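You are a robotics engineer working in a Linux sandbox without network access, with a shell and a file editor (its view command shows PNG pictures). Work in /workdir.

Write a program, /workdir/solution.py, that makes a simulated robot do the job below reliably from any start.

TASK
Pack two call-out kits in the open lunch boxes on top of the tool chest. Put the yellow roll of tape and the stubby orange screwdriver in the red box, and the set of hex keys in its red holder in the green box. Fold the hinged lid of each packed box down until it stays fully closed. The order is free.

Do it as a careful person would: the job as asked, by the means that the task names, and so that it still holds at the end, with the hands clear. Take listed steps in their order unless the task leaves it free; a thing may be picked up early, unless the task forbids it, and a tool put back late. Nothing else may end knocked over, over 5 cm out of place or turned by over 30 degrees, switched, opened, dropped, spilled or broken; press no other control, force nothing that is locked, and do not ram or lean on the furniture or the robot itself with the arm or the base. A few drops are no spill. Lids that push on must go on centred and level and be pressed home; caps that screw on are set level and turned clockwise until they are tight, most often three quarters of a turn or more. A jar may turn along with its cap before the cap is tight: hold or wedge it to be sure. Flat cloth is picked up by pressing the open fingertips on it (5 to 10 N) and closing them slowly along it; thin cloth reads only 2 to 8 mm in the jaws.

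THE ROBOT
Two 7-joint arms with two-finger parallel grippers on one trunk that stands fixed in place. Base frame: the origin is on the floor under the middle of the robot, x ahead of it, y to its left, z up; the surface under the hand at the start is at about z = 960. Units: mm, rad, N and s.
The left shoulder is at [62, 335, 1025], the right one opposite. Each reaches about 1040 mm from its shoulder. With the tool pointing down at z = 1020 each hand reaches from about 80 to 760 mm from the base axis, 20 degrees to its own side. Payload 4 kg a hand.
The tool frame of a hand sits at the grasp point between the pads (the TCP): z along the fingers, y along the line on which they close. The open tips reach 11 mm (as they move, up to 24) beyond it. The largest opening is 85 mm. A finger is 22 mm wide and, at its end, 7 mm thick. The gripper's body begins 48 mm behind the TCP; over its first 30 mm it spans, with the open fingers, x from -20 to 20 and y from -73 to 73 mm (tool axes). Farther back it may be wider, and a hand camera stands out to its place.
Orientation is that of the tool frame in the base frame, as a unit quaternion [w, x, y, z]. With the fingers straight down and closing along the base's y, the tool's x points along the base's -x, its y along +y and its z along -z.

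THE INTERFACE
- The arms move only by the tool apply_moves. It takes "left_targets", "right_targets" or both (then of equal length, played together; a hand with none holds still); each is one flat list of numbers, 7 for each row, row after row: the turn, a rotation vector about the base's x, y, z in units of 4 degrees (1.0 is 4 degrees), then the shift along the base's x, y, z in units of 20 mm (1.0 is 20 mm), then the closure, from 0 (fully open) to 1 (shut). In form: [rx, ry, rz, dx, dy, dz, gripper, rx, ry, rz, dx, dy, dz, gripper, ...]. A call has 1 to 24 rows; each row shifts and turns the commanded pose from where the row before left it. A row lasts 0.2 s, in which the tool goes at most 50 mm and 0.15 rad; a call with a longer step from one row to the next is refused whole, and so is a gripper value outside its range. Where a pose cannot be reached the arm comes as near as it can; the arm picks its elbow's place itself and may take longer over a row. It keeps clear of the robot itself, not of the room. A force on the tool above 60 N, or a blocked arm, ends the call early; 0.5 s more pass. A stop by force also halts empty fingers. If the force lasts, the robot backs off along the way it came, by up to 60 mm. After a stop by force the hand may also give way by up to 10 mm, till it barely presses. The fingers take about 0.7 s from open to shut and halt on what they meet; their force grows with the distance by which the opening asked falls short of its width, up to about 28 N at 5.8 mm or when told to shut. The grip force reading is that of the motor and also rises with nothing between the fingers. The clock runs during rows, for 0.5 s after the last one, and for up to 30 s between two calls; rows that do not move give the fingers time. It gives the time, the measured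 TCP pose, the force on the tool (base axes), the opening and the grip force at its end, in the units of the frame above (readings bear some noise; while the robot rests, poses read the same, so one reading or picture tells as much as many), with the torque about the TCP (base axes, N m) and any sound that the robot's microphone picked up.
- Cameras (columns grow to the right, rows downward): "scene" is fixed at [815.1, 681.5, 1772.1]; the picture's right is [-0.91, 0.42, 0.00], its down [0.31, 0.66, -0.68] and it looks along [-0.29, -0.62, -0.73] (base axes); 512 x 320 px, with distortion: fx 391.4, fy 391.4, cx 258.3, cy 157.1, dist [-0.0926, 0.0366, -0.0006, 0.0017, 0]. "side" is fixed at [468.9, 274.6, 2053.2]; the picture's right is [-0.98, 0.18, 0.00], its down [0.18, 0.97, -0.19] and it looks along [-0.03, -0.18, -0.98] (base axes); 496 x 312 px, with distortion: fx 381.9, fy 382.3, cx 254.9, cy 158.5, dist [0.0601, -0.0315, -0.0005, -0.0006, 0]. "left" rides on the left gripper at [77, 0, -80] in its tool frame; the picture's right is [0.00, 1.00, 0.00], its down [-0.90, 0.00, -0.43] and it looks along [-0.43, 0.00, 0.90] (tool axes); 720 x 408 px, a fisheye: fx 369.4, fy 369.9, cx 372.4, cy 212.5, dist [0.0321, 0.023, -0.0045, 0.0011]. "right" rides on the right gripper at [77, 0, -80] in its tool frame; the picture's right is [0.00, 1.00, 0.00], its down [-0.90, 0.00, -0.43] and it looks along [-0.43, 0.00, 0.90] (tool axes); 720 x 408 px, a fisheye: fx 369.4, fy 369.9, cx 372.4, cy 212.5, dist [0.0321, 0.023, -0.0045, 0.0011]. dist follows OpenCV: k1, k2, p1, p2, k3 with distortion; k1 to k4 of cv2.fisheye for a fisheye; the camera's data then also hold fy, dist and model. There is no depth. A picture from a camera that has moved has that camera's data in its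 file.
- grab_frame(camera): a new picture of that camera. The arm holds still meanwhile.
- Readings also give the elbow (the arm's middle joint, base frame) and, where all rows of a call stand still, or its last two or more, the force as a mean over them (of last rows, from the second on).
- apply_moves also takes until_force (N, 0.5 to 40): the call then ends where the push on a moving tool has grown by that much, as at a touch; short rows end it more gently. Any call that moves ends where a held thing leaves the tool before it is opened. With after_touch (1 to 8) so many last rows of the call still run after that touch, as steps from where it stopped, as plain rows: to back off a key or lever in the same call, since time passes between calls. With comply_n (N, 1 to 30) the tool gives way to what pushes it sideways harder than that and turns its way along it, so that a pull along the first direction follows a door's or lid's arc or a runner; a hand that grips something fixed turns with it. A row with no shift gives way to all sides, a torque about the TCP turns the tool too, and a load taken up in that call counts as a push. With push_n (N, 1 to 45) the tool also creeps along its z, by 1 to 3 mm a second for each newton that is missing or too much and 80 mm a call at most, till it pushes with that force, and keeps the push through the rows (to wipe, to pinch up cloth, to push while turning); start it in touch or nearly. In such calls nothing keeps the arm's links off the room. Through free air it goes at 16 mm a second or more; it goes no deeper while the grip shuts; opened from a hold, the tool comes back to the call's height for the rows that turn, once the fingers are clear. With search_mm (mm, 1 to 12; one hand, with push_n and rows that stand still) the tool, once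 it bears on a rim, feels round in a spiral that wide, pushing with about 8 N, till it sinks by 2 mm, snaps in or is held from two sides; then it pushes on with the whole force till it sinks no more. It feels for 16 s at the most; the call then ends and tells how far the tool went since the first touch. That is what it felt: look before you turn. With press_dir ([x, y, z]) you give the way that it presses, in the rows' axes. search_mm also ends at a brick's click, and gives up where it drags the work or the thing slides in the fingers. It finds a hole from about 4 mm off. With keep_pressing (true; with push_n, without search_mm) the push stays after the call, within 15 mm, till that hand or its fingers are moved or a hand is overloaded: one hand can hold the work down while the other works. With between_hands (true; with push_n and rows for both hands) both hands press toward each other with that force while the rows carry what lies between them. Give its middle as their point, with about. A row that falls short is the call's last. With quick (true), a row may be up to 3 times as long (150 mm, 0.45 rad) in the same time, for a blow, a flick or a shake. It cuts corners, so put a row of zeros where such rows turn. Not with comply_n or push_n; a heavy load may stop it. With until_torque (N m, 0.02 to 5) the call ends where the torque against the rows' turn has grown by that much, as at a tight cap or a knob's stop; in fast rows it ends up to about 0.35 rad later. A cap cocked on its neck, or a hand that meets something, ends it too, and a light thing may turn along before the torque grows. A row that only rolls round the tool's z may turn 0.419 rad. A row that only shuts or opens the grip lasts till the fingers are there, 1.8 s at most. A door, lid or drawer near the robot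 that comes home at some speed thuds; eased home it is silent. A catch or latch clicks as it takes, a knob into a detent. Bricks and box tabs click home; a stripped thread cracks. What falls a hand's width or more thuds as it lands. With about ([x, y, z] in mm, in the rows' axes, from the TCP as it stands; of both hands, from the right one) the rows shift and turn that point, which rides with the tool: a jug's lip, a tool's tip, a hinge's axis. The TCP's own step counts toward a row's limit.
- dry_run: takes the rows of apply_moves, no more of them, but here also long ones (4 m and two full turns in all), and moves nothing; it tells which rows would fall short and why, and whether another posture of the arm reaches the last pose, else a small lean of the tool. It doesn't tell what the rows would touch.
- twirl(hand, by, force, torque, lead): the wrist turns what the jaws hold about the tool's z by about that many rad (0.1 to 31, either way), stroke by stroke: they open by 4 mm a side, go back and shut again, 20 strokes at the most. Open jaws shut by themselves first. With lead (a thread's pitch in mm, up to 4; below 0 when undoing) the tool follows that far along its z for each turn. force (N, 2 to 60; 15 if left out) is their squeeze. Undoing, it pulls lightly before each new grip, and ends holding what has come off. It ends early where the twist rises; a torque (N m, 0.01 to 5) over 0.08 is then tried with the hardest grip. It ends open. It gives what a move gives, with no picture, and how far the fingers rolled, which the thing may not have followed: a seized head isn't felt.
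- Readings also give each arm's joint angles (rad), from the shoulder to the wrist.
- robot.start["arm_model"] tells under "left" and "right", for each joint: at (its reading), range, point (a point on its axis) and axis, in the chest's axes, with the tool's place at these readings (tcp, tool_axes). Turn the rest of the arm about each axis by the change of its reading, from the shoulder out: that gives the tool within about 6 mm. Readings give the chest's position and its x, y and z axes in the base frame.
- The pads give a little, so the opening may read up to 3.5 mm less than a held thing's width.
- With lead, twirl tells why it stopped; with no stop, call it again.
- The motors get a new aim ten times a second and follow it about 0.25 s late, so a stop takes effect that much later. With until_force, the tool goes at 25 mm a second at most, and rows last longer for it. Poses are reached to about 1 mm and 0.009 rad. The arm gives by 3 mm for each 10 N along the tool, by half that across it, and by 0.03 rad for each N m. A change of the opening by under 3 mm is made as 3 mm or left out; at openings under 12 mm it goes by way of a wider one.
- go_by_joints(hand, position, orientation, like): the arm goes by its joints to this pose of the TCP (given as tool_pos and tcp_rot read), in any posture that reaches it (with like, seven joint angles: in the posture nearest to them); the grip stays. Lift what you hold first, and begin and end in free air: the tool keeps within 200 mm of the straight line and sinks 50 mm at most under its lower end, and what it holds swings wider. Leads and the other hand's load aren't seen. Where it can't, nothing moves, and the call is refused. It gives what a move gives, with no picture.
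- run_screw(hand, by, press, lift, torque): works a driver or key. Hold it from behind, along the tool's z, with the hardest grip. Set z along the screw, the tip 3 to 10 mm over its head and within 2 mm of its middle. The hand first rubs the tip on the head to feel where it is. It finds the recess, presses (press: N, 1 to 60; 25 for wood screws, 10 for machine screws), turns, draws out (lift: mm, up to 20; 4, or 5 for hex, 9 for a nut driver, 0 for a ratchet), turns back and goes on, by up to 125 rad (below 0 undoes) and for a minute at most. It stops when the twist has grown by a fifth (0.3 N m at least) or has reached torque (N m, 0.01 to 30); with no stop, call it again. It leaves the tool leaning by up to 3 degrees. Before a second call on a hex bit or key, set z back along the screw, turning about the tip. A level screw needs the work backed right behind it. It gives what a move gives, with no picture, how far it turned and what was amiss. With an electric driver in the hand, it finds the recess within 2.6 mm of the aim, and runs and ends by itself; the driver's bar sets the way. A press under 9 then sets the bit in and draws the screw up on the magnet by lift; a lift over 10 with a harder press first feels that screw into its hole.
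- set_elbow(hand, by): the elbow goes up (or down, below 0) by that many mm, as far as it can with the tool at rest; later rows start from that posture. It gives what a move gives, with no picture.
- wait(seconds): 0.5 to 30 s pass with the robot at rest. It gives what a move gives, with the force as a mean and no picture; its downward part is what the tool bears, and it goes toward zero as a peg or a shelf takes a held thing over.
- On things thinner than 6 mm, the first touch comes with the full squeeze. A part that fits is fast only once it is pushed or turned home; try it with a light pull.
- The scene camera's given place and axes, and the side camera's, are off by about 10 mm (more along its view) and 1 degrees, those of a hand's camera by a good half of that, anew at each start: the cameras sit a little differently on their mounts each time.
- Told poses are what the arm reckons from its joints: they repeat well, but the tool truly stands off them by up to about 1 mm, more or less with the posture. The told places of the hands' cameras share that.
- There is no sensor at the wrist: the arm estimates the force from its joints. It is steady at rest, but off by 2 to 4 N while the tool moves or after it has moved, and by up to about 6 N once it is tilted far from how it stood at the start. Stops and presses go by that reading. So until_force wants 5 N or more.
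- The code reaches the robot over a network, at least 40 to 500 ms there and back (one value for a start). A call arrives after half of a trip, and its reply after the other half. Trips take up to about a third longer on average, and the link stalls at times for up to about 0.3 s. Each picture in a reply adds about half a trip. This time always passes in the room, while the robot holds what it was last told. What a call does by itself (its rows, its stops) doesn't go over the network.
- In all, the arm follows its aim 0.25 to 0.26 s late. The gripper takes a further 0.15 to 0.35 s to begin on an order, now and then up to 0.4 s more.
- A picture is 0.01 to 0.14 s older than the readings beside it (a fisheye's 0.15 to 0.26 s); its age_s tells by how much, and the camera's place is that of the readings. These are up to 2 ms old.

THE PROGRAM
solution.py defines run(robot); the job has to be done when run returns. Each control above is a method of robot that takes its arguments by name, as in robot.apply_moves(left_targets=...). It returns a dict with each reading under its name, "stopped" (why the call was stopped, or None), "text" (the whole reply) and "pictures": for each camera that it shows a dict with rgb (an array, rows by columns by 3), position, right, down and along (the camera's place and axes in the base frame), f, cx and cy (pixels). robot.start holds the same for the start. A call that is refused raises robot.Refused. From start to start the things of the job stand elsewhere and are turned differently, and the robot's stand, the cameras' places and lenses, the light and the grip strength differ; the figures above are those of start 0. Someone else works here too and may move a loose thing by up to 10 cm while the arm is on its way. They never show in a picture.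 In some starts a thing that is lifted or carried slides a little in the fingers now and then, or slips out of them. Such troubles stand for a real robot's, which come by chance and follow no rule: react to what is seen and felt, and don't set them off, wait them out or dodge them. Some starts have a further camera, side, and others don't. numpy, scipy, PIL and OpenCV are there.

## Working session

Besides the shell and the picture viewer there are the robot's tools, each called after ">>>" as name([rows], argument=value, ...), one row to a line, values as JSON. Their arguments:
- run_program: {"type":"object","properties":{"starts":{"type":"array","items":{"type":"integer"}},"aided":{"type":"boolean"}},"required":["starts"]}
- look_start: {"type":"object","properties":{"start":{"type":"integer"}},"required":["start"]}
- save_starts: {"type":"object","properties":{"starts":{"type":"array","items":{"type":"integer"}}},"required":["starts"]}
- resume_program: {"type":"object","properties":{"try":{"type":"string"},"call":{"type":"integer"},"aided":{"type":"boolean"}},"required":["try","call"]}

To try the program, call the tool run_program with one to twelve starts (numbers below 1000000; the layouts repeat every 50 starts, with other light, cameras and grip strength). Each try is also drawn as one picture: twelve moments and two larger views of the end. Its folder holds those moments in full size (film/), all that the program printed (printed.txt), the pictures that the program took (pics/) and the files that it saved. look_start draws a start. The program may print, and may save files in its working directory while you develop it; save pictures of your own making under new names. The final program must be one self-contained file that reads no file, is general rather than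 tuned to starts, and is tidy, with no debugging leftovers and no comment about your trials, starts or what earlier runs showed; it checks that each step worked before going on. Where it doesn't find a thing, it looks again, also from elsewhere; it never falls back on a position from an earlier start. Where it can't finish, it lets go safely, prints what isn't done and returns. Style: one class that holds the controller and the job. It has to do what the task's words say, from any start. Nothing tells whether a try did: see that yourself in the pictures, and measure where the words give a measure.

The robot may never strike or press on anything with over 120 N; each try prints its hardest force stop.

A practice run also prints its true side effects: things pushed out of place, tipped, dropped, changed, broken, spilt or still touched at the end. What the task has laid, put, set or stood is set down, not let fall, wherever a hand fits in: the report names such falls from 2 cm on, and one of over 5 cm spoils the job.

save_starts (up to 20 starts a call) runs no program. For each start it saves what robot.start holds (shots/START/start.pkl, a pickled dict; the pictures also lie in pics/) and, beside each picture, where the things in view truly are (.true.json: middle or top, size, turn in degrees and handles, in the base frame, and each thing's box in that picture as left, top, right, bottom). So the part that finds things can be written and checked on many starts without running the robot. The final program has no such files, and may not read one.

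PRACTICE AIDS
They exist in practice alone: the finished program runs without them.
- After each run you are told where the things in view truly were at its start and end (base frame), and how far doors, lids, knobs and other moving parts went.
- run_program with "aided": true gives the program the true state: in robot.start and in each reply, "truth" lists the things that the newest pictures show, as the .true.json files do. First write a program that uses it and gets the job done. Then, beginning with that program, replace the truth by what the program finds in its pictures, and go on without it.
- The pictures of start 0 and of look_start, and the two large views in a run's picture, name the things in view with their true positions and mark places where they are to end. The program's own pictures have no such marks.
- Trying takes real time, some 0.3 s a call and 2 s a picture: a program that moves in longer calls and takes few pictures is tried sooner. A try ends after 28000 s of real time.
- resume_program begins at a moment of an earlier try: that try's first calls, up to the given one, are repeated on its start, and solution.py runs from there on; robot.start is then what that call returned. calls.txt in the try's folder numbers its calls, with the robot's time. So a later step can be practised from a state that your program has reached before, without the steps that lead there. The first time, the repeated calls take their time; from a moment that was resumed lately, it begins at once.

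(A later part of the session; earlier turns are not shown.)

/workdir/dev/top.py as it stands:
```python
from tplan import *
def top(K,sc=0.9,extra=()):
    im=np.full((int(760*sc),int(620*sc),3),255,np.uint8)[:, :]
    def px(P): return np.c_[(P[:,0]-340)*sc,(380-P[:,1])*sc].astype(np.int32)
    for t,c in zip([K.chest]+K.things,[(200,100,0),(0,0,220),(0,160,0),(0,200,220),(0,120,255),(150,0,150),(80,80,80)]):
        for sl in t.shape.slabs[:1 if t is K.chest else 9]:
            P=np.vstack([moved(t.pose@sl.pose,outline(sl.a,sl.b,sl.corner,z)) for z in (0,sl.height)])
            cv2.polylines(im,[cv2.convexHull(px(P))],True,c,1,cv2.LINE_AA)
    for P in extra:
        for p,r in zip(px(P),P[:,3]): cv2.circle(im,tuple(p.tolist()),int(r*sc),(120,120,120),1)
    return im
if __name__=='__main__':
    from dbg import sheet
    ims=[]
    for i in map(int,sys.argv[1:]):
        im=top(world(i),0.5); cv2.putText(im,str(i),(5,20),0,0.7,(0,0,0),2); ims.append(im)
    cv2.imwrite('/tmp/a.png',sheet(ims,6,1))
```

View /tmp/mc1.png

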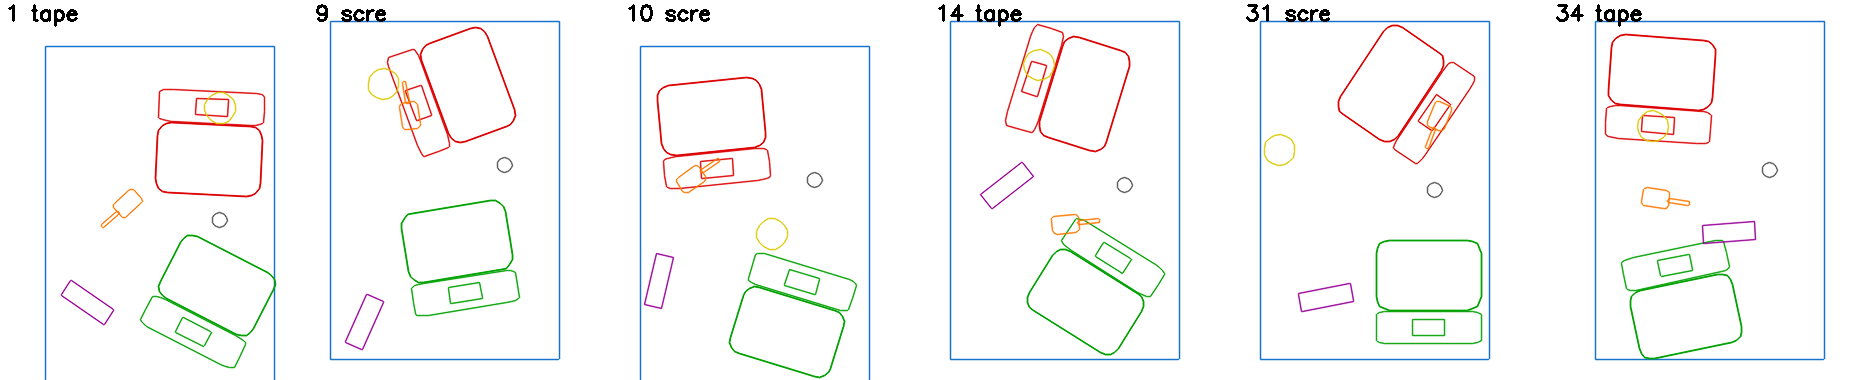

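```bash
cd /workdir/dev; cat tmc.py; cat build.py; cat summ.py; nproc; cat ../runs/013_start104/calls.txt | sed -n 55,130p
```

```text
from tplan import *
from top import top
from dbg import sheet
rng=np.random.default_rng(int(sys.argv[1])); ims=[]; tally={}
for trial in range(int(sys.argv[2])):
    i=int(rng.integers(35)); K=world(i); k=int(rng.integers(3)); it=K.items[k]; it.shape=it.shapes[int(rng.integers(len(it.shapes)))]
    start=it.pose; sol=K.solids(t for t in [K.chest]+K.things if t is not it)
    while True:
        p=start[:2,3]+rng.uniform()*(it.box.pose[:2,3]-start[:2,3])+rng.normal(size=2)*50
        it.pose=shift(*p,K.support(*p))@turn(z=rng.uniform(0,6.3)); room=K.ball_room(it.pose,K.item_balls(it.shape),sol).min()
        if -0.5<room<12 and (np.abs((np.linalg.inv(K.chest.pose)@it.pose)[:2,3])<CHEST).all(): break
    it.dropped=True; own=K.inside(it,it.box); acts=[]; im=top(K,0.5); t0=time.time()
    for o in K.items:
        if o is not it: o.lost=True     # only this one is planned for
    K.boxes[it.box is K.boxes[0]].shut=True
    for step in range(4):
        act,p=K.choose()
        if not act: acts.append('NONE'); break
        if act==K.push: acts.append(f'push{p.cost:.0f}'); it.pose=shift(*p.way)@it.pose
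        elif p.half is None: acts.append(f'aside{p.cost:.0f}'); it.pose=p.place.pose
        else: acts.append(f'pick{p.cost:.0f}'); break
    key=(own,it.name[:4],'NONE' if acts[-1]=='NONE' else 'push' if len(acts)>1 else 'ok'); tally[key]=tally.get(key,0)+1
    if acts[-1]=='NONE' or len(acts)>1 or p.cost>EASY: print(trial,i,it.name[:4],'own' if own else '',acts,f'{time.time()-t0:.0f}s',flush=True)
    if acts[-1]=='NONE' and not own: cv2.putText(im,f'{trial} {it.name[:4]}',(5,20),0,0.7,(0,0,0),2); ims.append(im)
print(sorted(tally.items()))
if ims: cv2.imwrite(f'/tmp/mc{sys.argv[1]}.png',sheet(ims,6,1))
import ast,sys
if sys.argv[1]=='dev':
    import shutil,time,os
    d=f'/workdir/dev/snap/{int(time.time())}'; os.makedirs(d); [shutil.copy(f'/workdir/dev/{f}',d) for f in('packer.py','wrap.py')]
    open('/workdir/solution.py','w').write(f"import sys; sys.path.insert(0,'{d}')\nfrom wrap import run\n"); sys.exit()
s=open('/workdir/dev/packer.py').read(); L=s.split('\n'); drop=set()
for n in ast.walk(ast.parse(s)):
    if isinstance(n,ast.Expr) and isinstance(n.value,ast.Call) and getattr(n.value.func,'attr','')=='note': drop|=set(range(n.lineno-1,n.end_lineno))
    if isinstance(n,ast.FunctionDef) and n.name=='note': drop|=set(range(n.lineno-2,n.end_lineno))
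out='\n'.join(l for i,l in enumerate(L) if i not in drop); compile(out,'s','exec'); assert 'note' not in out
open('/workdir/solution.py','w').write(out); print(len(out.split('\n')),'lines; longest',max(map(len,out.split('\n'))))
import sys,glob,re,numpy as np
for d in sorted(sum([glob.glob(f'/workdir/runs/{a}*/log.txt') for a in sys.argv[1:]],[])):
    L=open(d).read().split('\n'); g=lambda k:[l.split(k)[1].split() for l in L if k in l]
    num=lambda s:[float(x) for x in re.findall(r'-?\d+\.?\d*',s)]
    first=[num(l.split('search')[1])[0] for l in L if ' search ' in l][:6]
    held=[np.abs(num(l.split('held')[1])[:3]).max() for l in L if '  held [' in l]; tilt=[num(l.split('tilt')[1])[0] for l in L if '  held [' in l]
    room=min(float(x[3]) for x in g(' route ')); cost=[num(l.split('picking')[1].replace('None','9'))[1:3] for l in L if ' picking ' in l]
    print(d.split('/')[3],'first',first,'srch',sum(' search ' in l for l in L),'cost',[round(sum(c),1) for c in cost],'fold',[num(l.split('folding')[1])[0] for l in L if ' folding ' in l],'held',[float(h) for h in held],tilt,'touch',[x[0] for x in g(' touched ')],'press',[x[0]+x[1][0] for x in g(' pressed ')],'room',room,L[-2].split('END')[-1][:22])
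    for l in L:
        if 'SETBACK' in l or 'load at' in l and num(l)[-1]<20 or 'pushing' in l or '!!' in l and 'force on the tool changed' not in l and 'heard: click' not in l or 'Trace' in l: print('      ',l[:170])
2
55 113.5 s wait
56 115.7 s apply_moves
57 117.7 s apply_moves
58 118.9 s wait
59 119.0 s grab_frame
60 119.3 s grab_frame
61 123.2 s apply_moves
62 127.6 s apply_moves
63 131.0 s apply_moves
64 132.1 s wait
65 132.2 s grab_frame
66 132.5 s grab_frame
67 133.6 s apply_moves
68 134.7 s wait
69 134.9 s grab_frame
70 135.2 s grab_frame
71 139.1 s apply_moves
72 140.3 s apply_moves
73 141.4 s wait
74 141.6 s grab_frame
75 141.8 s grab_frame
76 144.7 s apply_moves
77 145.9 s wait
78 146.0 s grab_frame
79 146.3 s grab_frame
80 148.8 s apply_moves
81 151.3 s apply_moves
82 153.4 s apply_moves
83 154.7 s wait
84 155.5 s apply_moves
85 156.7 s wait
86 156.8 s grab_frame
87 157.1 s grab_frame
88 160.3 s apply_moves
89 161.5 s wait
90 161.6 s grab_frame
91 166.3 s apply_moves
92 167.4 s wait
93 167.6 s grab_frame
94 171.0 s apply_moves
95 172.2 s wait
96 172.3 s grab_frame
97 175.5 s apply_moves
98 178.9 s apply_moves
99 180.0 s wait
100 180.2 s grab_frame
101 184.6 s apply_moves
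102 185.7 s wait
103 185.9 s grab_frame
104 189.3 s apply_moves
105 190.5 s wait
106 190.6 s grab_frame
107 196.8 s apply_moves
108 198.4 s apply_moves
109 199.6 s wait
110 199.7 s grab_frame
111 204.4 s apply_moves
112 205.5 s wait
113 205.7 s grab_frame
114 209.1 s apply_moves
115 210.2 s wait
116 210.4 s grab_frame
117 213.2 s apply_moves
118 214.3 s wait
119 214.5 s grab_frame
120 220.2 s apply_moves
121 221.3 s apply_moves
122 222.4 s wait
123 222.6 s grab_frame
124 226.6 s apply_moves
125 227.8 s wait
126 227.9 s grab_frame
127 233.3 s apply_moves
128 236.7 s apply_moves
129 237.8 s wait
130 237.9 s grab_frame
```

```bash
cd /workdir/dev; cat wrap.py; cat lg.sh; python3 build.py dev; ls ../runs
```

```text
import sys,pickle,time,traceback,numpy as np,cv2
import packer
from packer import *
np.set_printoptions(precision=1,suppress=True,linewidth=200)
NAMES={'tape':'insulating tape','screwdriver':'stubby screwdriver','hex key set':'hex key set','socket':'wheel socket'}
def fmt(a):
    if isinstance(a,(float,np.floating)): return f'{a:.2f}'
    if isinstance(a,tuple): return '('+' '.join(map(fmt,a))+')'
    return str(a)
class Spy:
    def __init__(s,r,K): s.r=r; s.K=K; s.start=r.start; s.Refused=r.Refused; s.n=0; s.pics=0
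    def __getattr__(s,name):
        f=getattr(s.r,name)
        def g(**k):
            s.n+=1
            o=f(**k)
            if name=='grab_frame':
                s.pics+=1
                for t in o.get('truth') or []: s.K.truth[t['name']+('' if t['name']!='lunch box' else '')]=t
                s.K.newtruth+=o.get('truth') or []
                s.K.store.append((s.n,k['camera'],{a:b for a,b in o['pictures'][k['camera']].items() if a!='rgb'},cv2.imencode('.png',o['pictures'][k['camera']]['rgb'])[1],{a:b for a,b in s.K.state.items() if a not in('pictures','arm_model')},o.get('truth')))
            else:
                extra=[l for l in o['text'].split('\n') if 'heard' in l or 'reach' in l or 'slip' in l or 'left the' in l]
                if o['stopped'] or extra: s.K.log('   !!',name,'stopped:',str(o['stopped'])[:90],[e[:150] for e in extra if 'stopped in' not in e])
            return o
        return g
class Debug(KitPacker):
    def __init__(s,robot):
        s.truth={}; s.newtruth=[]; s.store=[]; s.f=open('log.txt','w'); s.t0=time.time(); s.models=[]
        super().__init__(Spy(robot,s))
    def log(s,*a):
        print(f'{s.robot.n:3d} {s.state["t"]:5.0f}s',*map(fmt,a),file=s.f,flush=True)
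    def err(s,t):
        if t.pose is None: return 'LOST'
        T=[x for x in s.newtruth if x['name']==NAMES.get(t.name,'lunch box')]
        if not T: return '-'
        T=min(T[::-1],key=lambda x:np.linalg.norm(t.pose[:2,3]-x['centre'][:2]))
        yaw=np.degrees(np.arctan2(t.pose[1,0],t.pose[0,0]))
        return np.r_[t.pose[:2,3]-T['centre'][:2],((yaw-T['yaw']+180)%360-180)*(t.shape.symmetry<24)]
    def note(s,*a):
        if a[0]=='moved':
            h,goal=a[1:]; T=s.tool(h); q=np.array(s.state[h+'_joint angles']); dq=q-s.posture(h,T[None])[0][0]
            s.log('     mv',h,T[:3,3],'off',T[:3,3]-goal[:3,3],'F',np.array(s.state[h+'_contact_force']),'gap',s.gap(h),'q',np.round(q,1),'dq',np.abs(dq[4:]).max()); return
        if a[0]=='observed':
            s.models.append((s.robot.n,{t.name:(t.pose,getattr(t.shape,'angle',None),t.lost,[x is t.shape for x in t.shapes].index(True) if not hasattr(t,'colour') else 0) for t in s.things+[s.chest]},dict(s.mount)))
            if s.held:
                T=[x for x in s.newtruth if x['name']==NAMES[s.held.item.name]]
                if T: s.log('   held',np.array(T[0]['centre'])-(s.held.item.pose@[0,0,s.held.item.shape.height/2,1])[:3],{k:v for k,v in T[0].items() if k in('yaw','tilt','size')})
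            if s.newtruth: s.log('   err',*[f'{t.name[:5]}{s.err(t)}' for t in s.things])
            s.newtruth=[]; return
        if a[0]=='search': a=a+([ [x is t.shape for x in t.shapes].index(True) for t in s.items if t.name==a[1]],)
        s.log('  ' if a[0] in('track','search','route') else '',*a)
    def survey(s,*a,**k):
        s.newtruth=[]; super().survey(*a,**k); s.note('observed')
    def check_load(s):
        if s.held: s.log('   load at',s.held.item.pose[:3,3],'gap',s.gap(s.held.hand))
        super().check_load()
    def step(s):
        try: return super().step()
        except Exception as e: s.log('SETBACK',repr(e)); raise
def run(robot):
    if 'arm_model' not in robot.start or robot.start['t']>1:
        st=robot.wait(seconds=0.5)
        for h in SIDE:
            dz=1250-st[h+'_tool_pos'][2]
            if dz>20: st=robot.apply_moves(**{h+'_targets':[0,0,0,0,0,dz/200,0]*10})
            else: st=robot.apply_moves(**{h+'_targets':[0,0,0,0,0,0,0]*4})
        st=robot.wait(seconds=0.5); st['arm_model']=pickle.load(open('/workdir/shots/0/start.pkl','rb'))['arm_model']
        st['pictures']={h:robot.grab_frame(camera=h)['pictures'][h] for h in SIDE}
        class R:
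            start=st
            def __getattr__(s,n,r=robot): return getattr(r,n)
        robot=R()
    K=Debug(robot)
    try: K.run()
    except Exception: K.log(traceback.format_exc()); print(traceback.format_exc()[-600:])
    K.log('END shut',[b.shut for b in K.boxes],'pics',K.robot.pics,'real',time.time()-K.t0)
    print('shut',[b.shut for b in K.boxes],'t',K.state['t'])
    pickle.dump({'start':{k:v for k,v in robot.start.items()},'store':K.store,'models':K.models},open('rec.pkl','wb'))
#!/bin/bash
# brief log
for r in "$@"; do echo "== $r"; grep -v -E " mv |route|track| err |load at .* gap [3-6]|force on the tool changed" /workdir/runs/$r*/log.txt | cut -c1-190; done
003_start0
004_start0
005_start0
006_start0
007_start0
007_start7
007_start8
008_start52
008_start53
008_start55
008_start59
008_start72
008_start73
008_start76
008_start81
009_start1
010_start21
010_start7
011_start21
011_start7
012_start51
012_start57
013_start104
013_start105
014_start100
014_start102
014_start103
014_start104
015_start104
```

>>> resume_program(try="013_start104", call=84, aided=true)

```text
start 104: the program ran to its end; ended at 390 s after 119 calls; force stops 0; side effects: none; picture: runs/016_start104/film.png
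truly, at the start (base frame, mm): insulating tape middle [449.0, -19.0, 969.0], turned 43.0 degrees; lunch box middle [495.0, 229.0, 981.0], turned 4.0 degrees; stubby screwdriver middle [663.0, -54.0, 976.0], turned 14.0 degrees; lunch box lid middle [486.0, 340.0, 1070.0], turned to 105.0 degrees (shut 0.0, open 105.0); hex key set middle [450.0, -231.0, 974.0], turned 70.0 degrees; lunch box middle [623.0, -229.0, 981.0], turned -29.0 degrees; second lunch box lid middle [677.0, -131.0, 1070.0], turned to 105.0 degrees (shut 0.0, open 105.0); top tool chest drawer middle [511.0, 0.0, 872.0], slid to 0.0 (shut 0.0, open 375.0)
truly, at the end (base frame, mm): insulating tape middle [449.0, 236.0, 973.0], turned -12.0 degrees; lunch box middle [495.0, 229.0, 981.0], turned 5.0 degrees; stubby screwdriver middle [537.0, 245.0, 980.0], turned 52.0 degrees; lunch box lid middle [495.0, 226.0, 1027.0], turned to -0.0 degrees (shut 0.0, open 105.0); hex key set middle [613.0, -225.0, 982.0], turned -29.0 degrees; lunch box middle [623.0, -229.0, 981.0], turned -29.0 degrees; second lunch box lid middle [622.0, -232.0, 1027.0], turned to -0.0 degrees (shut 0.0, open 105.0)
truly, parts that move: lunch box lid turns from 0 (shut) to 105 (open) degrees: 105 at the start, -0 to 105 on the way, -0 at the end; second lunch box lid turns from 0 (shut) to 105 (open) degrees: 105 at the start, -0 to 105 on the way, -0 at the end; top tool chest drawer slides from 0 (shut) to 375 (open) mm: 0 at the start, 0 to 0 on the way, 0 at the end; top left relay cabinet drawer slides from 0 (shut) to 125 (open) mm: 0 at the start, 0 to 0 on the way, 0 at the end; second left relay cabinet drawer slides from 0 (shut) to 125 (open) mm: 0 at the start, 0 to 0 on the way, 0 at the end; top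 second relay cabinet drawer slides from 0 (shut) to 125 (open) mm: 0 at the start, 0 to 0 on the way, 0 at the end; third left relay cabinet drawer slides from 0 (shut) to 125 (open) mm: 0 at the start, 0 to 0 on the way, 0 at the end; second second relay cabinet drawer slides from 0 (shut) to 125 (open) mm: 0 at the start, 0 to 0 on the way, 0 at the end
Both kits are packed and shut.
shut [True, True] t 389.9
```

```bash
cd /workdir/dev; ./lg.sh 016; python3 summ.py 016
```

```text
== 016
 20   200s    search red box 0.95 104.74 []
 20   200s    search green box 0.95 104.81 []
 20   200s    search tape 0.90 1.00 [448.1 237.9 963. ] [0]
 20   200s    search screwdriver 0.91 1.00 [663.2 -52.7 960. ] [0]
 20   200s    search hex key set 0.92 1.00 [ 484.9 -185.6  960. ] [2]
 20   200s    search socket 0.87 1.00 [803.5   1.  960. ] []
 20   200s  picking hex key set right 0 3.90 0.16 0.00 9.00 16.00 46 [ 0.  0. 70.]
 32   229s  gripped hex key set 28.10
 33   231s  putting hex key set 0 0.16 [ 0.  0. 70.]
 37   237s    held [-9.1  4.5  0.9] {'size': [105.0, 36.0, 28.0], 'yaw': -28.0, 'tilt': 90}
 39   244s    load at [ 621.8 -229.5  962.6] gap 28.10
 40   246s  touched -0.45
 45   251s  folding green box left 1.09 [ 35.2 -29.  -45.8]
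 53   268s    !! apply_moves stopped: None ['heard: click']
 58   279s  pressing green box right 1.16
 67   302s  pressed 0.13 True 0.70
 67   302s  picking screwdriver right 0 0.45 1.23 20.00 0.00 -21.00 68 [ 0.  0. 70.]
 78   318s  gripped screwdriver 35.60
 79   320s  putting screwdriver 0 1.23 [-7.9 -9.3 68.9]
 83   325s    held [-0.5  0.2  0.5] {'size': [95.0, 36.0, 33.0], 'yaw': 51.0, 'tilt': 2}
 86   334s  touched 0.61
 91   339s  folding red box left 0.88 [  5.  -28.8 -52.6]
 99   358s    !! apply_moves stopped: None ['heard: click']
104   368s  pressing red box left 0.81
112   387s  pressed 0.82 True 0.89
113   390s END shut [True, True] pics 34 real 364.00
016_start104 first [0.95, 0.95, 0.9, 0.91, 0.92, 0.87] srch 6 cost [4.1, 1.7] fold [1.09, 0.88] held [9.1, 0.5] [90.0, 2.0] touch ['-0.45', '0.61'] press ['0.13T', '0.82T'] room 22.52  shut [True, True] pic
```

>>> run_program(starts=[106,108,109,110,111,112], aided=true)

```text
start 106: the program ran to its end; ended at 334 s after 140 calls; force stops 0; side effects: none; picture: runs/017_start106/film.png
truly, at the start (base frame, mm): insulating tape middle [440.0, -204.0, 969.0], turned 92.0 degrees; lunch box middle [696.0, 142.0, 981.0], turned -162.0 degrees; stubby screwdriver middle [574.0, -136.0, 976.0], turned 2.0 degrees; lunch box lid middle [731.0, 36.0, 1070.0], turned to 105.0 degrees (shut 0.0, open 105.0); hex key set middle [534.0, -82.0, 974.0], turned 179.0 degrees; lunch box middle [643.0, -313.0, 981.0], turned -179.0 degrees; second lunch box lid middle [644.0, -425.0, 1070.0], turned to 105.0 degrees (shut 0.0, open 105.0); top tool chest drawer middle [511.0, -50.0, 872.0], slid to 0.0 (shut 0.0, open 375.0)
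truly, at the end (base frame, mm): insulating tape middle [648.0, 136.0, 973.0], turned 155.0 degrees; lunch box middle [696.0, 142.0, 981.0], turned -162.0 degrees; stubby screwdriver middle [741.0, 138.0, 980.0], turned -12.0 degrees; lunch box lid middle [695.0, 144.0, 1027.0], turned to -0.0 degrees (shut 0.0, open 105.0); hex key set middle [644.0, -314.0, 978.0], turned -179.0 degrees; lunch box middle [643.0, -313.0, 981.0], turned -179.0 degrees; second lunch box lid middle [643.0, -310.0, 1027.0], turned to -0.0 degrees (shut 0.0, open 105.0)
truly, parts that move: lunch box lid turns from 0 (shut) to 105 (open) degrees: 105 at the start, -0 to 105 on the way, -0 at the end; second lunch box lid turns from 0 (shut) to 105 (open) degrees: 105 at the start, -0 to 105 on the way, -0 at the end; top tool chest drawer slides from 0 (shut) to 375 (open) mm: 0 at the start, 0 to 0 on the way, 0 at the end; top second relay cabinet drawer slides from 0 (shut) to 125 (open) mm: 0 at the start, 0 to 0 on the way, 0 at the end; second second relay cabinet drawer slides from 0 (shut) to 125 (open) mm: 0 at the start, 0 to 0 on the way, 0 at the end; top third relay cabinet drawer slides from 0 (shut) to 125 (open) mm: 0 at the start, 0 to 0 on the way, 0 at the end; top left relay cabinet drawer slides from 0 (shut) to 125 (open) mm: 0 at the start, 0 to 0 on the way, 0 at the end; second left relay cabinet drawer slides from 0 (shut) to 125 (open) mm: 0 at the start, 0 to 0 on the way, 0 at the end
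Both kits are packed and shut.
shut [True, True] t 333.8

start 108: the program ran to its end; ended at 314 s after 139 calls; force stops 0; side effects: none; picture: runs/017_start108/film.png
truly, at the start (base frame, mm): insulating tape middle [444.0, 97.0, 969.0], turned 169.0 degrees; lunch box middle [671.0, 280.0, 981.0], turned 157.0 degrees; stubby screwdriver middle [680.0, 18.0, 976.0], turned -163.0 degrees; lunch box lid middle [627.0, 177.0, 1070.0], turned to 105.0 degrees (shut 0.0, open 105.0); hex key set middle [502.0, -210.0, 974.0], turned -145.0 degrees; lunch box middle [721.0, -147.0, 981.0], turned -1.0 degrees; second lunch box lid middle [724.0, -35.0, 1070.0], turned to 105.0 degrees (shut 0.0, open 105.0); top tool chest drawer middle [511.0, 50.0, 872.0], slid to 0.0 (shut 0.0, open 375.0)
truly, at the end (base frame, mm): insulating tape middle [716.0, 272.0, 973.0], turned -169.0 degrees; lunch box middle [671.0, 280.0, 981.0], turned 157.0 degrees; stubby screwdriver middle [632.0, 307.0, 980.0], turned 111.0 degrees; lunch box lid middle [672.0, 283.0, 1027.0], turned to -0.0 degrees (shut 0.0, open 105.0); hex key set middle [708.0, -147.0, 978.0], turned 178.0 degrees; lunch box middle [721.0, -147.0, 981.0], turned -1.0 degrees; second lunch box lid middle [721.0, -150.0, 1027.0], turned to -0.0 degrees (shut 0.0, open 105.0)
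truly, parts that move: lunch box lid turns from 0 (shut) to 105 (open) degrees: 105 at the start, -0 to 105 on the way, -0 at the end; second lunch box lid turns from 0 (shut) to 105 (open) degrees: 105 at the start, -0 to 105 on the way, -0 at the end; top tool chest drawer slides from 0 (shut) to 375 (open) mm: 0 at the start, 0 to 0 on the way, 0 at the end; top left relay cabinet drawer slides from 0 (shut) to 125 (open) mm: 0 at the start, 0 to 0 on the way, 0 at the end; second left relay cabinet drawer slides from 0 (shut) to 125 (open) mm: 0 at the start, 0 to 0 on the way, 0 at the end; top second relay cabinet drawer slides from 0 (shut) to 125 (open) mm: 0 at the start, 0 to 0 on the way, 0 at the end; third left relay cabinet drawer slides from 0 (shut) to 125 (open) mm: 0 at the start, 0 to 0 on the way, 0 at the end; second second relay cabinet drawer slides from 0 (shut) to 125 (open) mm: 0 at the start, 0 to 0 on the way, 0 at the end
Both kits are packed and shut.
shut [True, True] t 313.5

start 109: the program ran to its end; ended at 260 s after 135 calls; force stops 0; side effects: none; picture: runs/017_start109/film.png
truly, at the start (base frame, mm): insulating tape middle [526.0, 184.0, 969.0], turned 66.0 degrees; lunch box middle [774.0, 216.0, 981.0], turned -6.0 degrees; stubby screwdriver middle [765.0, -7.0, 976.0], turned 159.0 degrees; lunch box lid middle [786.0, 327.0, 1070.0], turned to 105.0 degrees (shut 0.0, open 105.0); hex key set middle [504.0, -124.0, 974.0], turned 113.0 degrees; lunch box middle [736.0, -196.0, 981.0], turned 121.0 degrees; second lunch box lid middle [640.0, -254.0, 1070.0], turned to 105.0 degrees (shut 0.0, open 105.0)
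truly, at the end (base frame, mm): insulating tape middle [814.0, 201.0, 973.0], turned 14.0 degrees; lunch box middle [774.0, 216.0, 981.0], turned -6.0 degrees; stubby screwdriver middle [726.0, 212.0, 980.0], turned -142.0 degrees; lunch box lid middle [774.0, 213.0, 1027.0], turned to -0.0 degrees (shut 0.0, open 105.0); hex key set middle [749.0, -198.0, 978.0], turned 136.0 degrees; lunch box middle [737.0, -196.0, 981.0], turned 121.0 degrees; second lunch box lid middle [739.0, -195.0, 1027.0], turned to -0.0 degrees (shut 0.0, open 105.0)
truly, parts that move: lunch box lid turns from 0 (shut) to 105 (open) degrees: 105 at the start, -0 to 105 on the way, -0 at the end; second lunch box lid turns from 0 (shut) to 105 (open) degrees: 105 at the start, -0 to 105 on the way, -0 at the end; top tool chest drawer slides from 0 (shut) to 375 (open) mm: 0 at the start, 0 to 0 on the way, 0 at the end; top left relay cabinet drawer slides from 0 (shut) to 125 (open) mm: 0 at the start, 0 to 0 on the way, 0 at the end; second left relay cabinet drawer slides from 0 (shut) to 125 (open) mm: 0 at the start, 0 to 0 on the way, 0 at the end; top second relay cabinet drawer slides from 0 (shut) to 125 (open) mm: 0 at the start, 0 to 0 on the way, 0 at the end; second second relay cabinet drawer slides from 0 (shut) to 125 (open) mm: 0 at the start, 0 to 0 on the way, 0 at the end; label printer lid turns from 0 (shut) to 92 (open) degrees: -0 at the start, -0 to -0 on the way, -0 at the end
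Both kits are packed and shut.
shut [True, True] t 259.6

start 110: the program ran to its end; ended at 274 s after 139 calls; force stops 0; side effects: none; picture: runs/017_start110/film.png
truly, at the start (base frame, mm): insulating tape middle [490.0, 201.0, 969.0], turned -99.0 degrees; lunch box middle [690.0, 164.0, 981.0], turned -24.0 degrees; stubby screwdriver middle [484.0, 0.0, 976.0], turned -106.0 degrees; lunch box lid middle [735.0, 266.0, 1070.0], turned to 105.0 degrees (shut 0.0, open 105.0); hex key set middle [524.0, -253.0, 974.0], turned -56.0 degrees; lunch box middle [665.0, -233.0, 981.0], turned -90.0 degrees; second lunch box lid middle [777.0, -234.0, 1070.0], turned to 105.0 degrees (shut 0.0, open 105.0); top tool chest drawer middle [561.0, -50.0, 872.0], slid to 0.0 (shut 0.0, open 375.0)
truly, at the end (base frame, mm): insulating tape middle [737.0, 154.0, 973.0], turned -93.0 degrees; lunch box middle [690.0, 164.0, 981.0], turned -24.0 degrees; stubby screwdriver middle [672.0, 151.0, 980.0], turned -52.0 degrees; lunch box lid middle [689.0, 161.0, 1027.0], turned to -0.0 degrees (shut 0.0, open 105.0); hex key set middle [665.0, -234.0, 978.0], turned 90.0 degrees; lunch box middle [665.0, -233.0, 981.0], turned -90.0 degrees; second lunch box lid middle [662.0, -233.0, 1027.0], turned to -0.0 degrees (shut 0.0, open 105.0)
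truly, parts that move: lunch box lid turns from 0 (shut) to 105 (open) degrees: 105 at the start, -0 to 105 on the way, -0 at the end; second lunch box lid turns from 0 (shut) to 105 (open) degrees: 105 at the start, -0 to 105 on the way, -0 at the end; top tool chest drawer slides from 0 (shut) to 375 (open) mm: 0 at the start, 0 to 0 on the way, 0 at the end; second tool chest drawer slides from 0 (shut) to 375 (open) mm: 0 at the start, 0 to 0 on the way, 0 at the end; third tool chest drawer slides from 0 (shut) to 375 (open) mm: 0 at the start, 0 to 0 on the way, 0 at the end; top left relay cabinet drawer slides from 0 (shut) to 125 (open) mm: 0 at the start, 0 to 0 on the way, 0 at the end; second left relay cabinet drawer slides from 0 (shut) to 125 (open) mm: 0 at the start, 0 to 0 on the way, 0 at the end; top second relay cabinet drawer slides from 0 (shut) to 125 (open) mm: 0 at the start, 0 to 0 on the way, 0 at the end
Both kits are packed and shut.
shut [True, True] t 273.9

start 111: the program ran to its end; ended at 332 s after 159 calls; force stops 0; side effects: none; picture: runs/017_start111/film.png
truly, at the start (base frame, mm): insulating tape middle [443.0, 179.0, 969.0], turned 107.0 degrees; lunch box middle [726.0, 240.0, 981.0], turned 8.0 degrees; stubby screwdriver middle [463.0, 25.0, 976.0], turned 140.0 degrees; lunch box lid middle [711.0, 351.0, 1070.0], turned to 105.0 degrees (shut 0.0, open 105.0); hex key set middle [453.0, -146.0, 974.0], turned -88.0 degrees; lunch box middle [663.0, -229.0, 981.0], turned 28.0 degrees; second lunch box lid middle [610.0, -130.0, 1070.0], turned to 105.0 degrees (shut 0.0, open 105.0); top tool chest drawer middle [511.0, 0.0, 872.0], slid to 0.0 (shut 0.0, open 375.0); wheel socket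 middle [683.0, 0.0, 980.0], turned -90.0 degrees
truly, at the end (base frame, mm): insulating tape middle [772.0, 236.0, 973.0], turned 39.0 degrees; lunch box middle [726.0, 240.0, 981.0], turned 8.0 degrees; stubby screwdriver middle [678.0, 243.0, 980.0], turned 143.0 degrees; lunch box lid middle [727.0, 237.0, 1027.0], turned to -0.0 degrees (shut 0.0, open 105.0); hex key set middle [655.0, -219.0, 978.0], turned 43.0 degrees; lunch box middle [663.0, -229.0, 981.0], turned 28.0 degrees; second lunch box lid middle [664.0, -231.0, 1027.0], turned to -0.0 degrees (shut 0.0, open 105.0)
truly, parts that move: lunch box lid turns from 0 (shut) to 105 (open) degrees: 105 at the start, -0 to 105 on the way, -0 at the end; second lunch box lid turns from 0 (shut) to 105 (open) degrees: 105 at the start, -0 to 105 on the way, -0 at the end; top tool chest drawer slides from 0 (shut) to 375 (open) mm: 0 at the start, 0 to 0 on the way, 0 at the end; second tool chest drawer slides from 0 (shut) to 375 (open) mm: 0 at the start, 0 to 0 on the way, 0 at the end; third tool chest drawer slides from 0 (shut) to 375 (open) mm: 0 at the start, 0 to 0 on the way, 0 at the end; shredder lid turns from 0 (shut) to 92 (open) degrees: -0 at the start, -0 to -0 on the way, -0 at the end; top left relay cabinet drawer slides from 0 (shut) to 125 (open) mm: 0 at the start, 0 to 0 on the way, 0 at the end; second left relay cabinet drawer slides from 0 (shut) to 125 (open) mm: 0 at the start, 0 to 0 on the way, 0 at the end
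Setback: the hex key set is not where it was.
Both kits are packed and shut.
shut [True, True] t 332.4

start 112: the program ran to its end; ended at 292 s after 141 calls; force stops 0; side effects: none; picture: runs/017_start112/film.png
truly, at the start (base frame, mm): insulating tape middle [497.0, 259.0, 969.0], turned 3.0 degrees; lunch box middle [679.0, 235.0, 981.0], turned 161.0 degrees; stubby screwdriver middle [491.0, 74.0, 976.0], turned -20.0 degrees; lunch box lid middle [642.0, 130.0, 1070.0], turned to 105.0 degrees (shut 0.0, open 105.0); hex key set middle [478.0, -166.0, 974.0], turned -142.0 degrees; lunch box middle [657.0, -139.0, 981.0], turned 119.0 degrees; second lunch box lid middle [559.0, -194.0, 1070.0], turned to 105.0 degrees (shut 0.0, open 105.0); top tool chest drawer middle [511.0, 0.0, 872.0], slid to 0.0 (shut 0.0, open 375.0)
truly, at the end (base frame, mm): insulating tape middle [723.0, 228.0, 973.0], turned 13.0 degrees; lunch box middle [679.0, 235.0, 981.0], turned 161.0 degrees; stubby screwdriver middle [638.0, 256.0, 980.0], turned 118.0 degrees; lunch box lid middle [680.0, 238.0, 1027.0], turned to -0.0 degrees (shut 0.0, open 105.0); hex key set middle [651.0, -129.0, 978.0], turned 120.0 degrees; lunch box middle [656.0, -137.0, 981.0], turned 119.0 degrees; second lunch box lid middle [658.0, -136.0, 1027.0], turned to -0.0 degrees (shut 0.0, open 105.0)
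truly, parts that move: lunch box lid turns from 0 (shut) to 105 (open) degrees: 105 at the start, -0 to 105 on the way, -0 at the end; second lunch box lid turns from 0 (shut) to 105 (open) degrees: 105 at the start, -0 to 105 on the way, -0 at the end; top tool chest drawer slides from 0 (shut) to 375 (open) mm: 0 at the start, 0 to 0 on the way, 0 at the end; shredder lid turns from 0 (shut) to 92 (open) degrees: -0 at the start, -0 to -0 on the way, -0 at the end; top left relay cabinet drawer slides from 0 (shut) to 125 (open) mm: 0 at the start, 0 to 0 on the way, 0 at the end; second left relay cabinet drawer slides from 0 (shut) to 125 (open) mm: 0 at the start, 0 to 0 on the way, 0 at the end
Both kits are packed and shut.
shut [True, True] t 292.0
```

```bash
cd /workdir/dev; python3 summ.py 017; sed -n 1,75p ../runs/016_start104/log.txt | grep -v " mv " | cut -c1-200
```

```text
017_start106 first [0.95, 0.89, 0.99, 0.89, 0.81, 0.92] srch 8 cost [1.9, 3.1, 1.4] fold [0.88, 1.07] held [3.5, 1.2, 0.5] [1.0, 1.0, 9.0] touch ['4.34', '0.74', '1.81'] press ['1.43T', '2.08T'] room 17.29  shut [True, True] pic
017_start108 first [0.9, 0.97, 0.98, 0.94, 0.8, 0.89] srch 6 cost [0.6, 1.1, 1.1] fold [1.41, 0.91] held [0.8, 0.3, 0.4] [0.0, 0.0, 1.0] touch ['1.44', '1.31', '1.54'] press ['1.78T', '1.78T'] room 17.79  shut [True, True] pic
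017_start109 first [0.89, 0.9, 0.92, 0.88, 0.88, 0.95] srch 6 cost [1.4, 1.8, 2.6] fold [0.78, 1.08] held [1.0, 0.5, 0.5] [0.0, 1.0, 0.0] touch ['0.41', '0.41', '1.02'] press ['2.70T', '2.00T'] room 17.56  shut [True, True] pic
017_start110 first [0.93, 0.95, 0.82, 0.84, 0.72, 0.92] srch 6 cost [0.6, 1.3, 1.2] fold [3.1, 1.07] held [0.5, 1.7, 0.9] [0.0, 0.0, 1.0] touch ['0.24', '0.70', '0.24'] press ['1.23T', '1.28T'] room 21.71  shut [True, True] pic
017_start111 first [0.87, 0.9, 0.97, 0.93, 0.84, 0.89] srch 7 cost [0.7, 1.1, 1.7, 3.6] fold [0.94, 0.91] held [0.8, 0.9, 6.4] [1.0, 0.0, 3.0] touch ['1.14', '1.20', '4.49'] press ['1.88T', '1.88T'] room 15.55  shut [True, True] pic
        56   119s SETBACK RuntimeError('the hex key set is not where it was')
017_start112 first [0.93, 0.92, 0.8, 0.93, 0.8, 0.89] srch 6 cost [1.2, 1.4, 2.8] fold [0.96, 0.81] held [3.5, 0.6, 7.2] [1.0, 0.0, 7.0] touch ['0.54', '1.14', '7.39'] press ['1.28T', '1.78T'] room 14.73  shut [True, True] pic
  1   167s    route right 1 13 313.44 3
  4   171s    route right 1 11 313.51 3
  7   177s    route right 1 9 337.83 3
 10   182s    route right 1 13 337.00 3
 11   185s    route left 1 13 313.40 3
 14   190s    route left 1 11 312.39 3
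 17   195s    route left 1 9 337.77 3
 20   200s    search red box 0.95 104.74 []
 20   200s    search green box 0.95 104.81 []
 20   200s    track red box 452 451 0 [494.9 230.1 960. ] 104.89
 20   200s    track green box 726 710 2 [ 622.3 -229.   960. ] 104.80
 20   200s    search tape 0.90 1.00 [448.1 237.9 963. ] [0]
 20   200s    search screwdriver 0.91 1.00 [663.2 -52.7 960. ] [0]
 20   200s    search hex key set 0.92 1.00 [ 484.9 -185.6  960. ] [2]
 20   200s    search socket 0.87 1.00 [803.5   1.  960. ] []
 20   200s    err red b[-0.1  1.1  0.5] green[-0.7  0.  -0.3] tape[-0.9  1.9  0. ] screw[0.2 1.3 0.9] hex k[-1.1  0.4  0.1] socke[-0.5  1.   0. ]
 20   200s  picking hex key set right 0 3.90 0.16 0.00 9.00 16.00 46 [ 0.  0. 70.]
 21   211s    route left 1 13 130.55 3
 22   214s    route right 1 13 41.77 3
 26   219s    track red box 105 104 0 [495.  230.4 960. ] 104.84
 26   219s    track green box 155 135 0 [ 623.5 -229.4  960. ] 104.82
 26   219s    track tape 0.88 0.81 [448.2 237.6 963. ] False
 26   219s    track screwdriver 0.79 0.13 [663.8 -51.8 960. ] False
 26   219s    track hex key set 0.94 1.00 [ 487.6 -180.7  960. ] True
 26   219s    track socket 0.83 0.19 [805.   1. 960.] False
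 26   219s    err red b[0.  1.4 0.8] green[ 0.5 -0.4  0.4] tape[-0.8  2.1  0. ] screw[0.2 1.3 0.9] hex k[1.6 5.3 0.1] socke[-0.5  1.   0. ]
 30   223s    track red box 105 104 0 [495.  230.5 960. ] 104.80
 30   223s    track green box 131 110 0 [ 623.4 -229.6  960. ] 104.87
 30   223s    track tape 0.88 0.81 [447.2 238.1 963. ] False
 30   223s    track screwdriver 0.79 0.13 [663.8 -51.8 960. ] False
 30   223s    track hex key set 0.92 1.00 [ 488.8 -177.4  960. ] True
 30   223s    track socket 0.83 0.19 [805.   1. 960.] False
 30   223s    err red b[0.  1.5 0.7] green[ 0.4 -0.6  0.4] tape[-0.8  2.1  0. ] screw[0.2 1.3 0.9] hex k[ 2.8  8.6 -0.4] socke[-0.5  1.   0. ]
 32   229s  gripped hex key set 28.10
 33   231s  putting hex key set 0 0.16 [ 0.  0. 70.]
 33   231s    route right 2 22 22.97 21
 37   237s    track red box 105 104 0 [495.1 230.4 960. ] 104.77
 37   237s    track green box 140 120 0 [ 622.4 -229.7  960. ] 104.97
 37   237s    track tape 0.88 0.81 [448.3 237.5 963. ] False
 37   237s    track screwdriver 0.79 0.13 [663.4 -50.9 960. ] False
 37   237s    track socket 0.83 0.18 [805.5   0.5 960. ] False
 37   237s    held [-9.1  4.5  0.9] {'size': [105.0, 36.0, 28.0], 'yaw': -28.0, 'tilt': 90}
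 37   237s    err red b[0.1 1.4 0.8] green[-0.6 -0.7 -0.3] tape[-0.7  2.   0. ] screw[0.2 1.3 0.9] hex k[ 9.2 -4.5 -0.6] socke[-0.5  1.   0. ]
 39   242s    !! apply_moves stopped: stopped in row 10 (right hand): the force on the tool changed by as much as was asked; the []
 39   244s    load at [ 621.8 -229.5  962.6] gap 28.10
 40   246s  touched -0.45
 45   251s    track red box 105 104 0 [495.1 230.4 960. ] 104.76
 45   251s    track green box 156 137 0 [ 622.3 -229.6  960. ] 105.01
 45   251s    track tape 0.88 0.81 [447.3 238.1 963. ] False
 45   251s    track screwdriver 0.79 0.13 [663.8 -51.8 960. ] False
 45   251s    track hex key set 0.96 1.00 [ 614.8 -227.4  963. ] True
 45   251s    track socket 0.83 0.18 [805.    0.5 960. ] False
 45   251s    err red b[0.1 1.4 0.8] green[-0.7 -0.6 -0.2] tape[-0.7  2.1  0. ] screw[0.2 1.3 0.9] hex k[ 1.8 -2.4 -1.1] socke[-0.5  1.   0. ]
 45   251s  folding green box left 1.09 [ 35.2 -29.  -45.8]
 46   255s    route right 1 15 22.52 35
```

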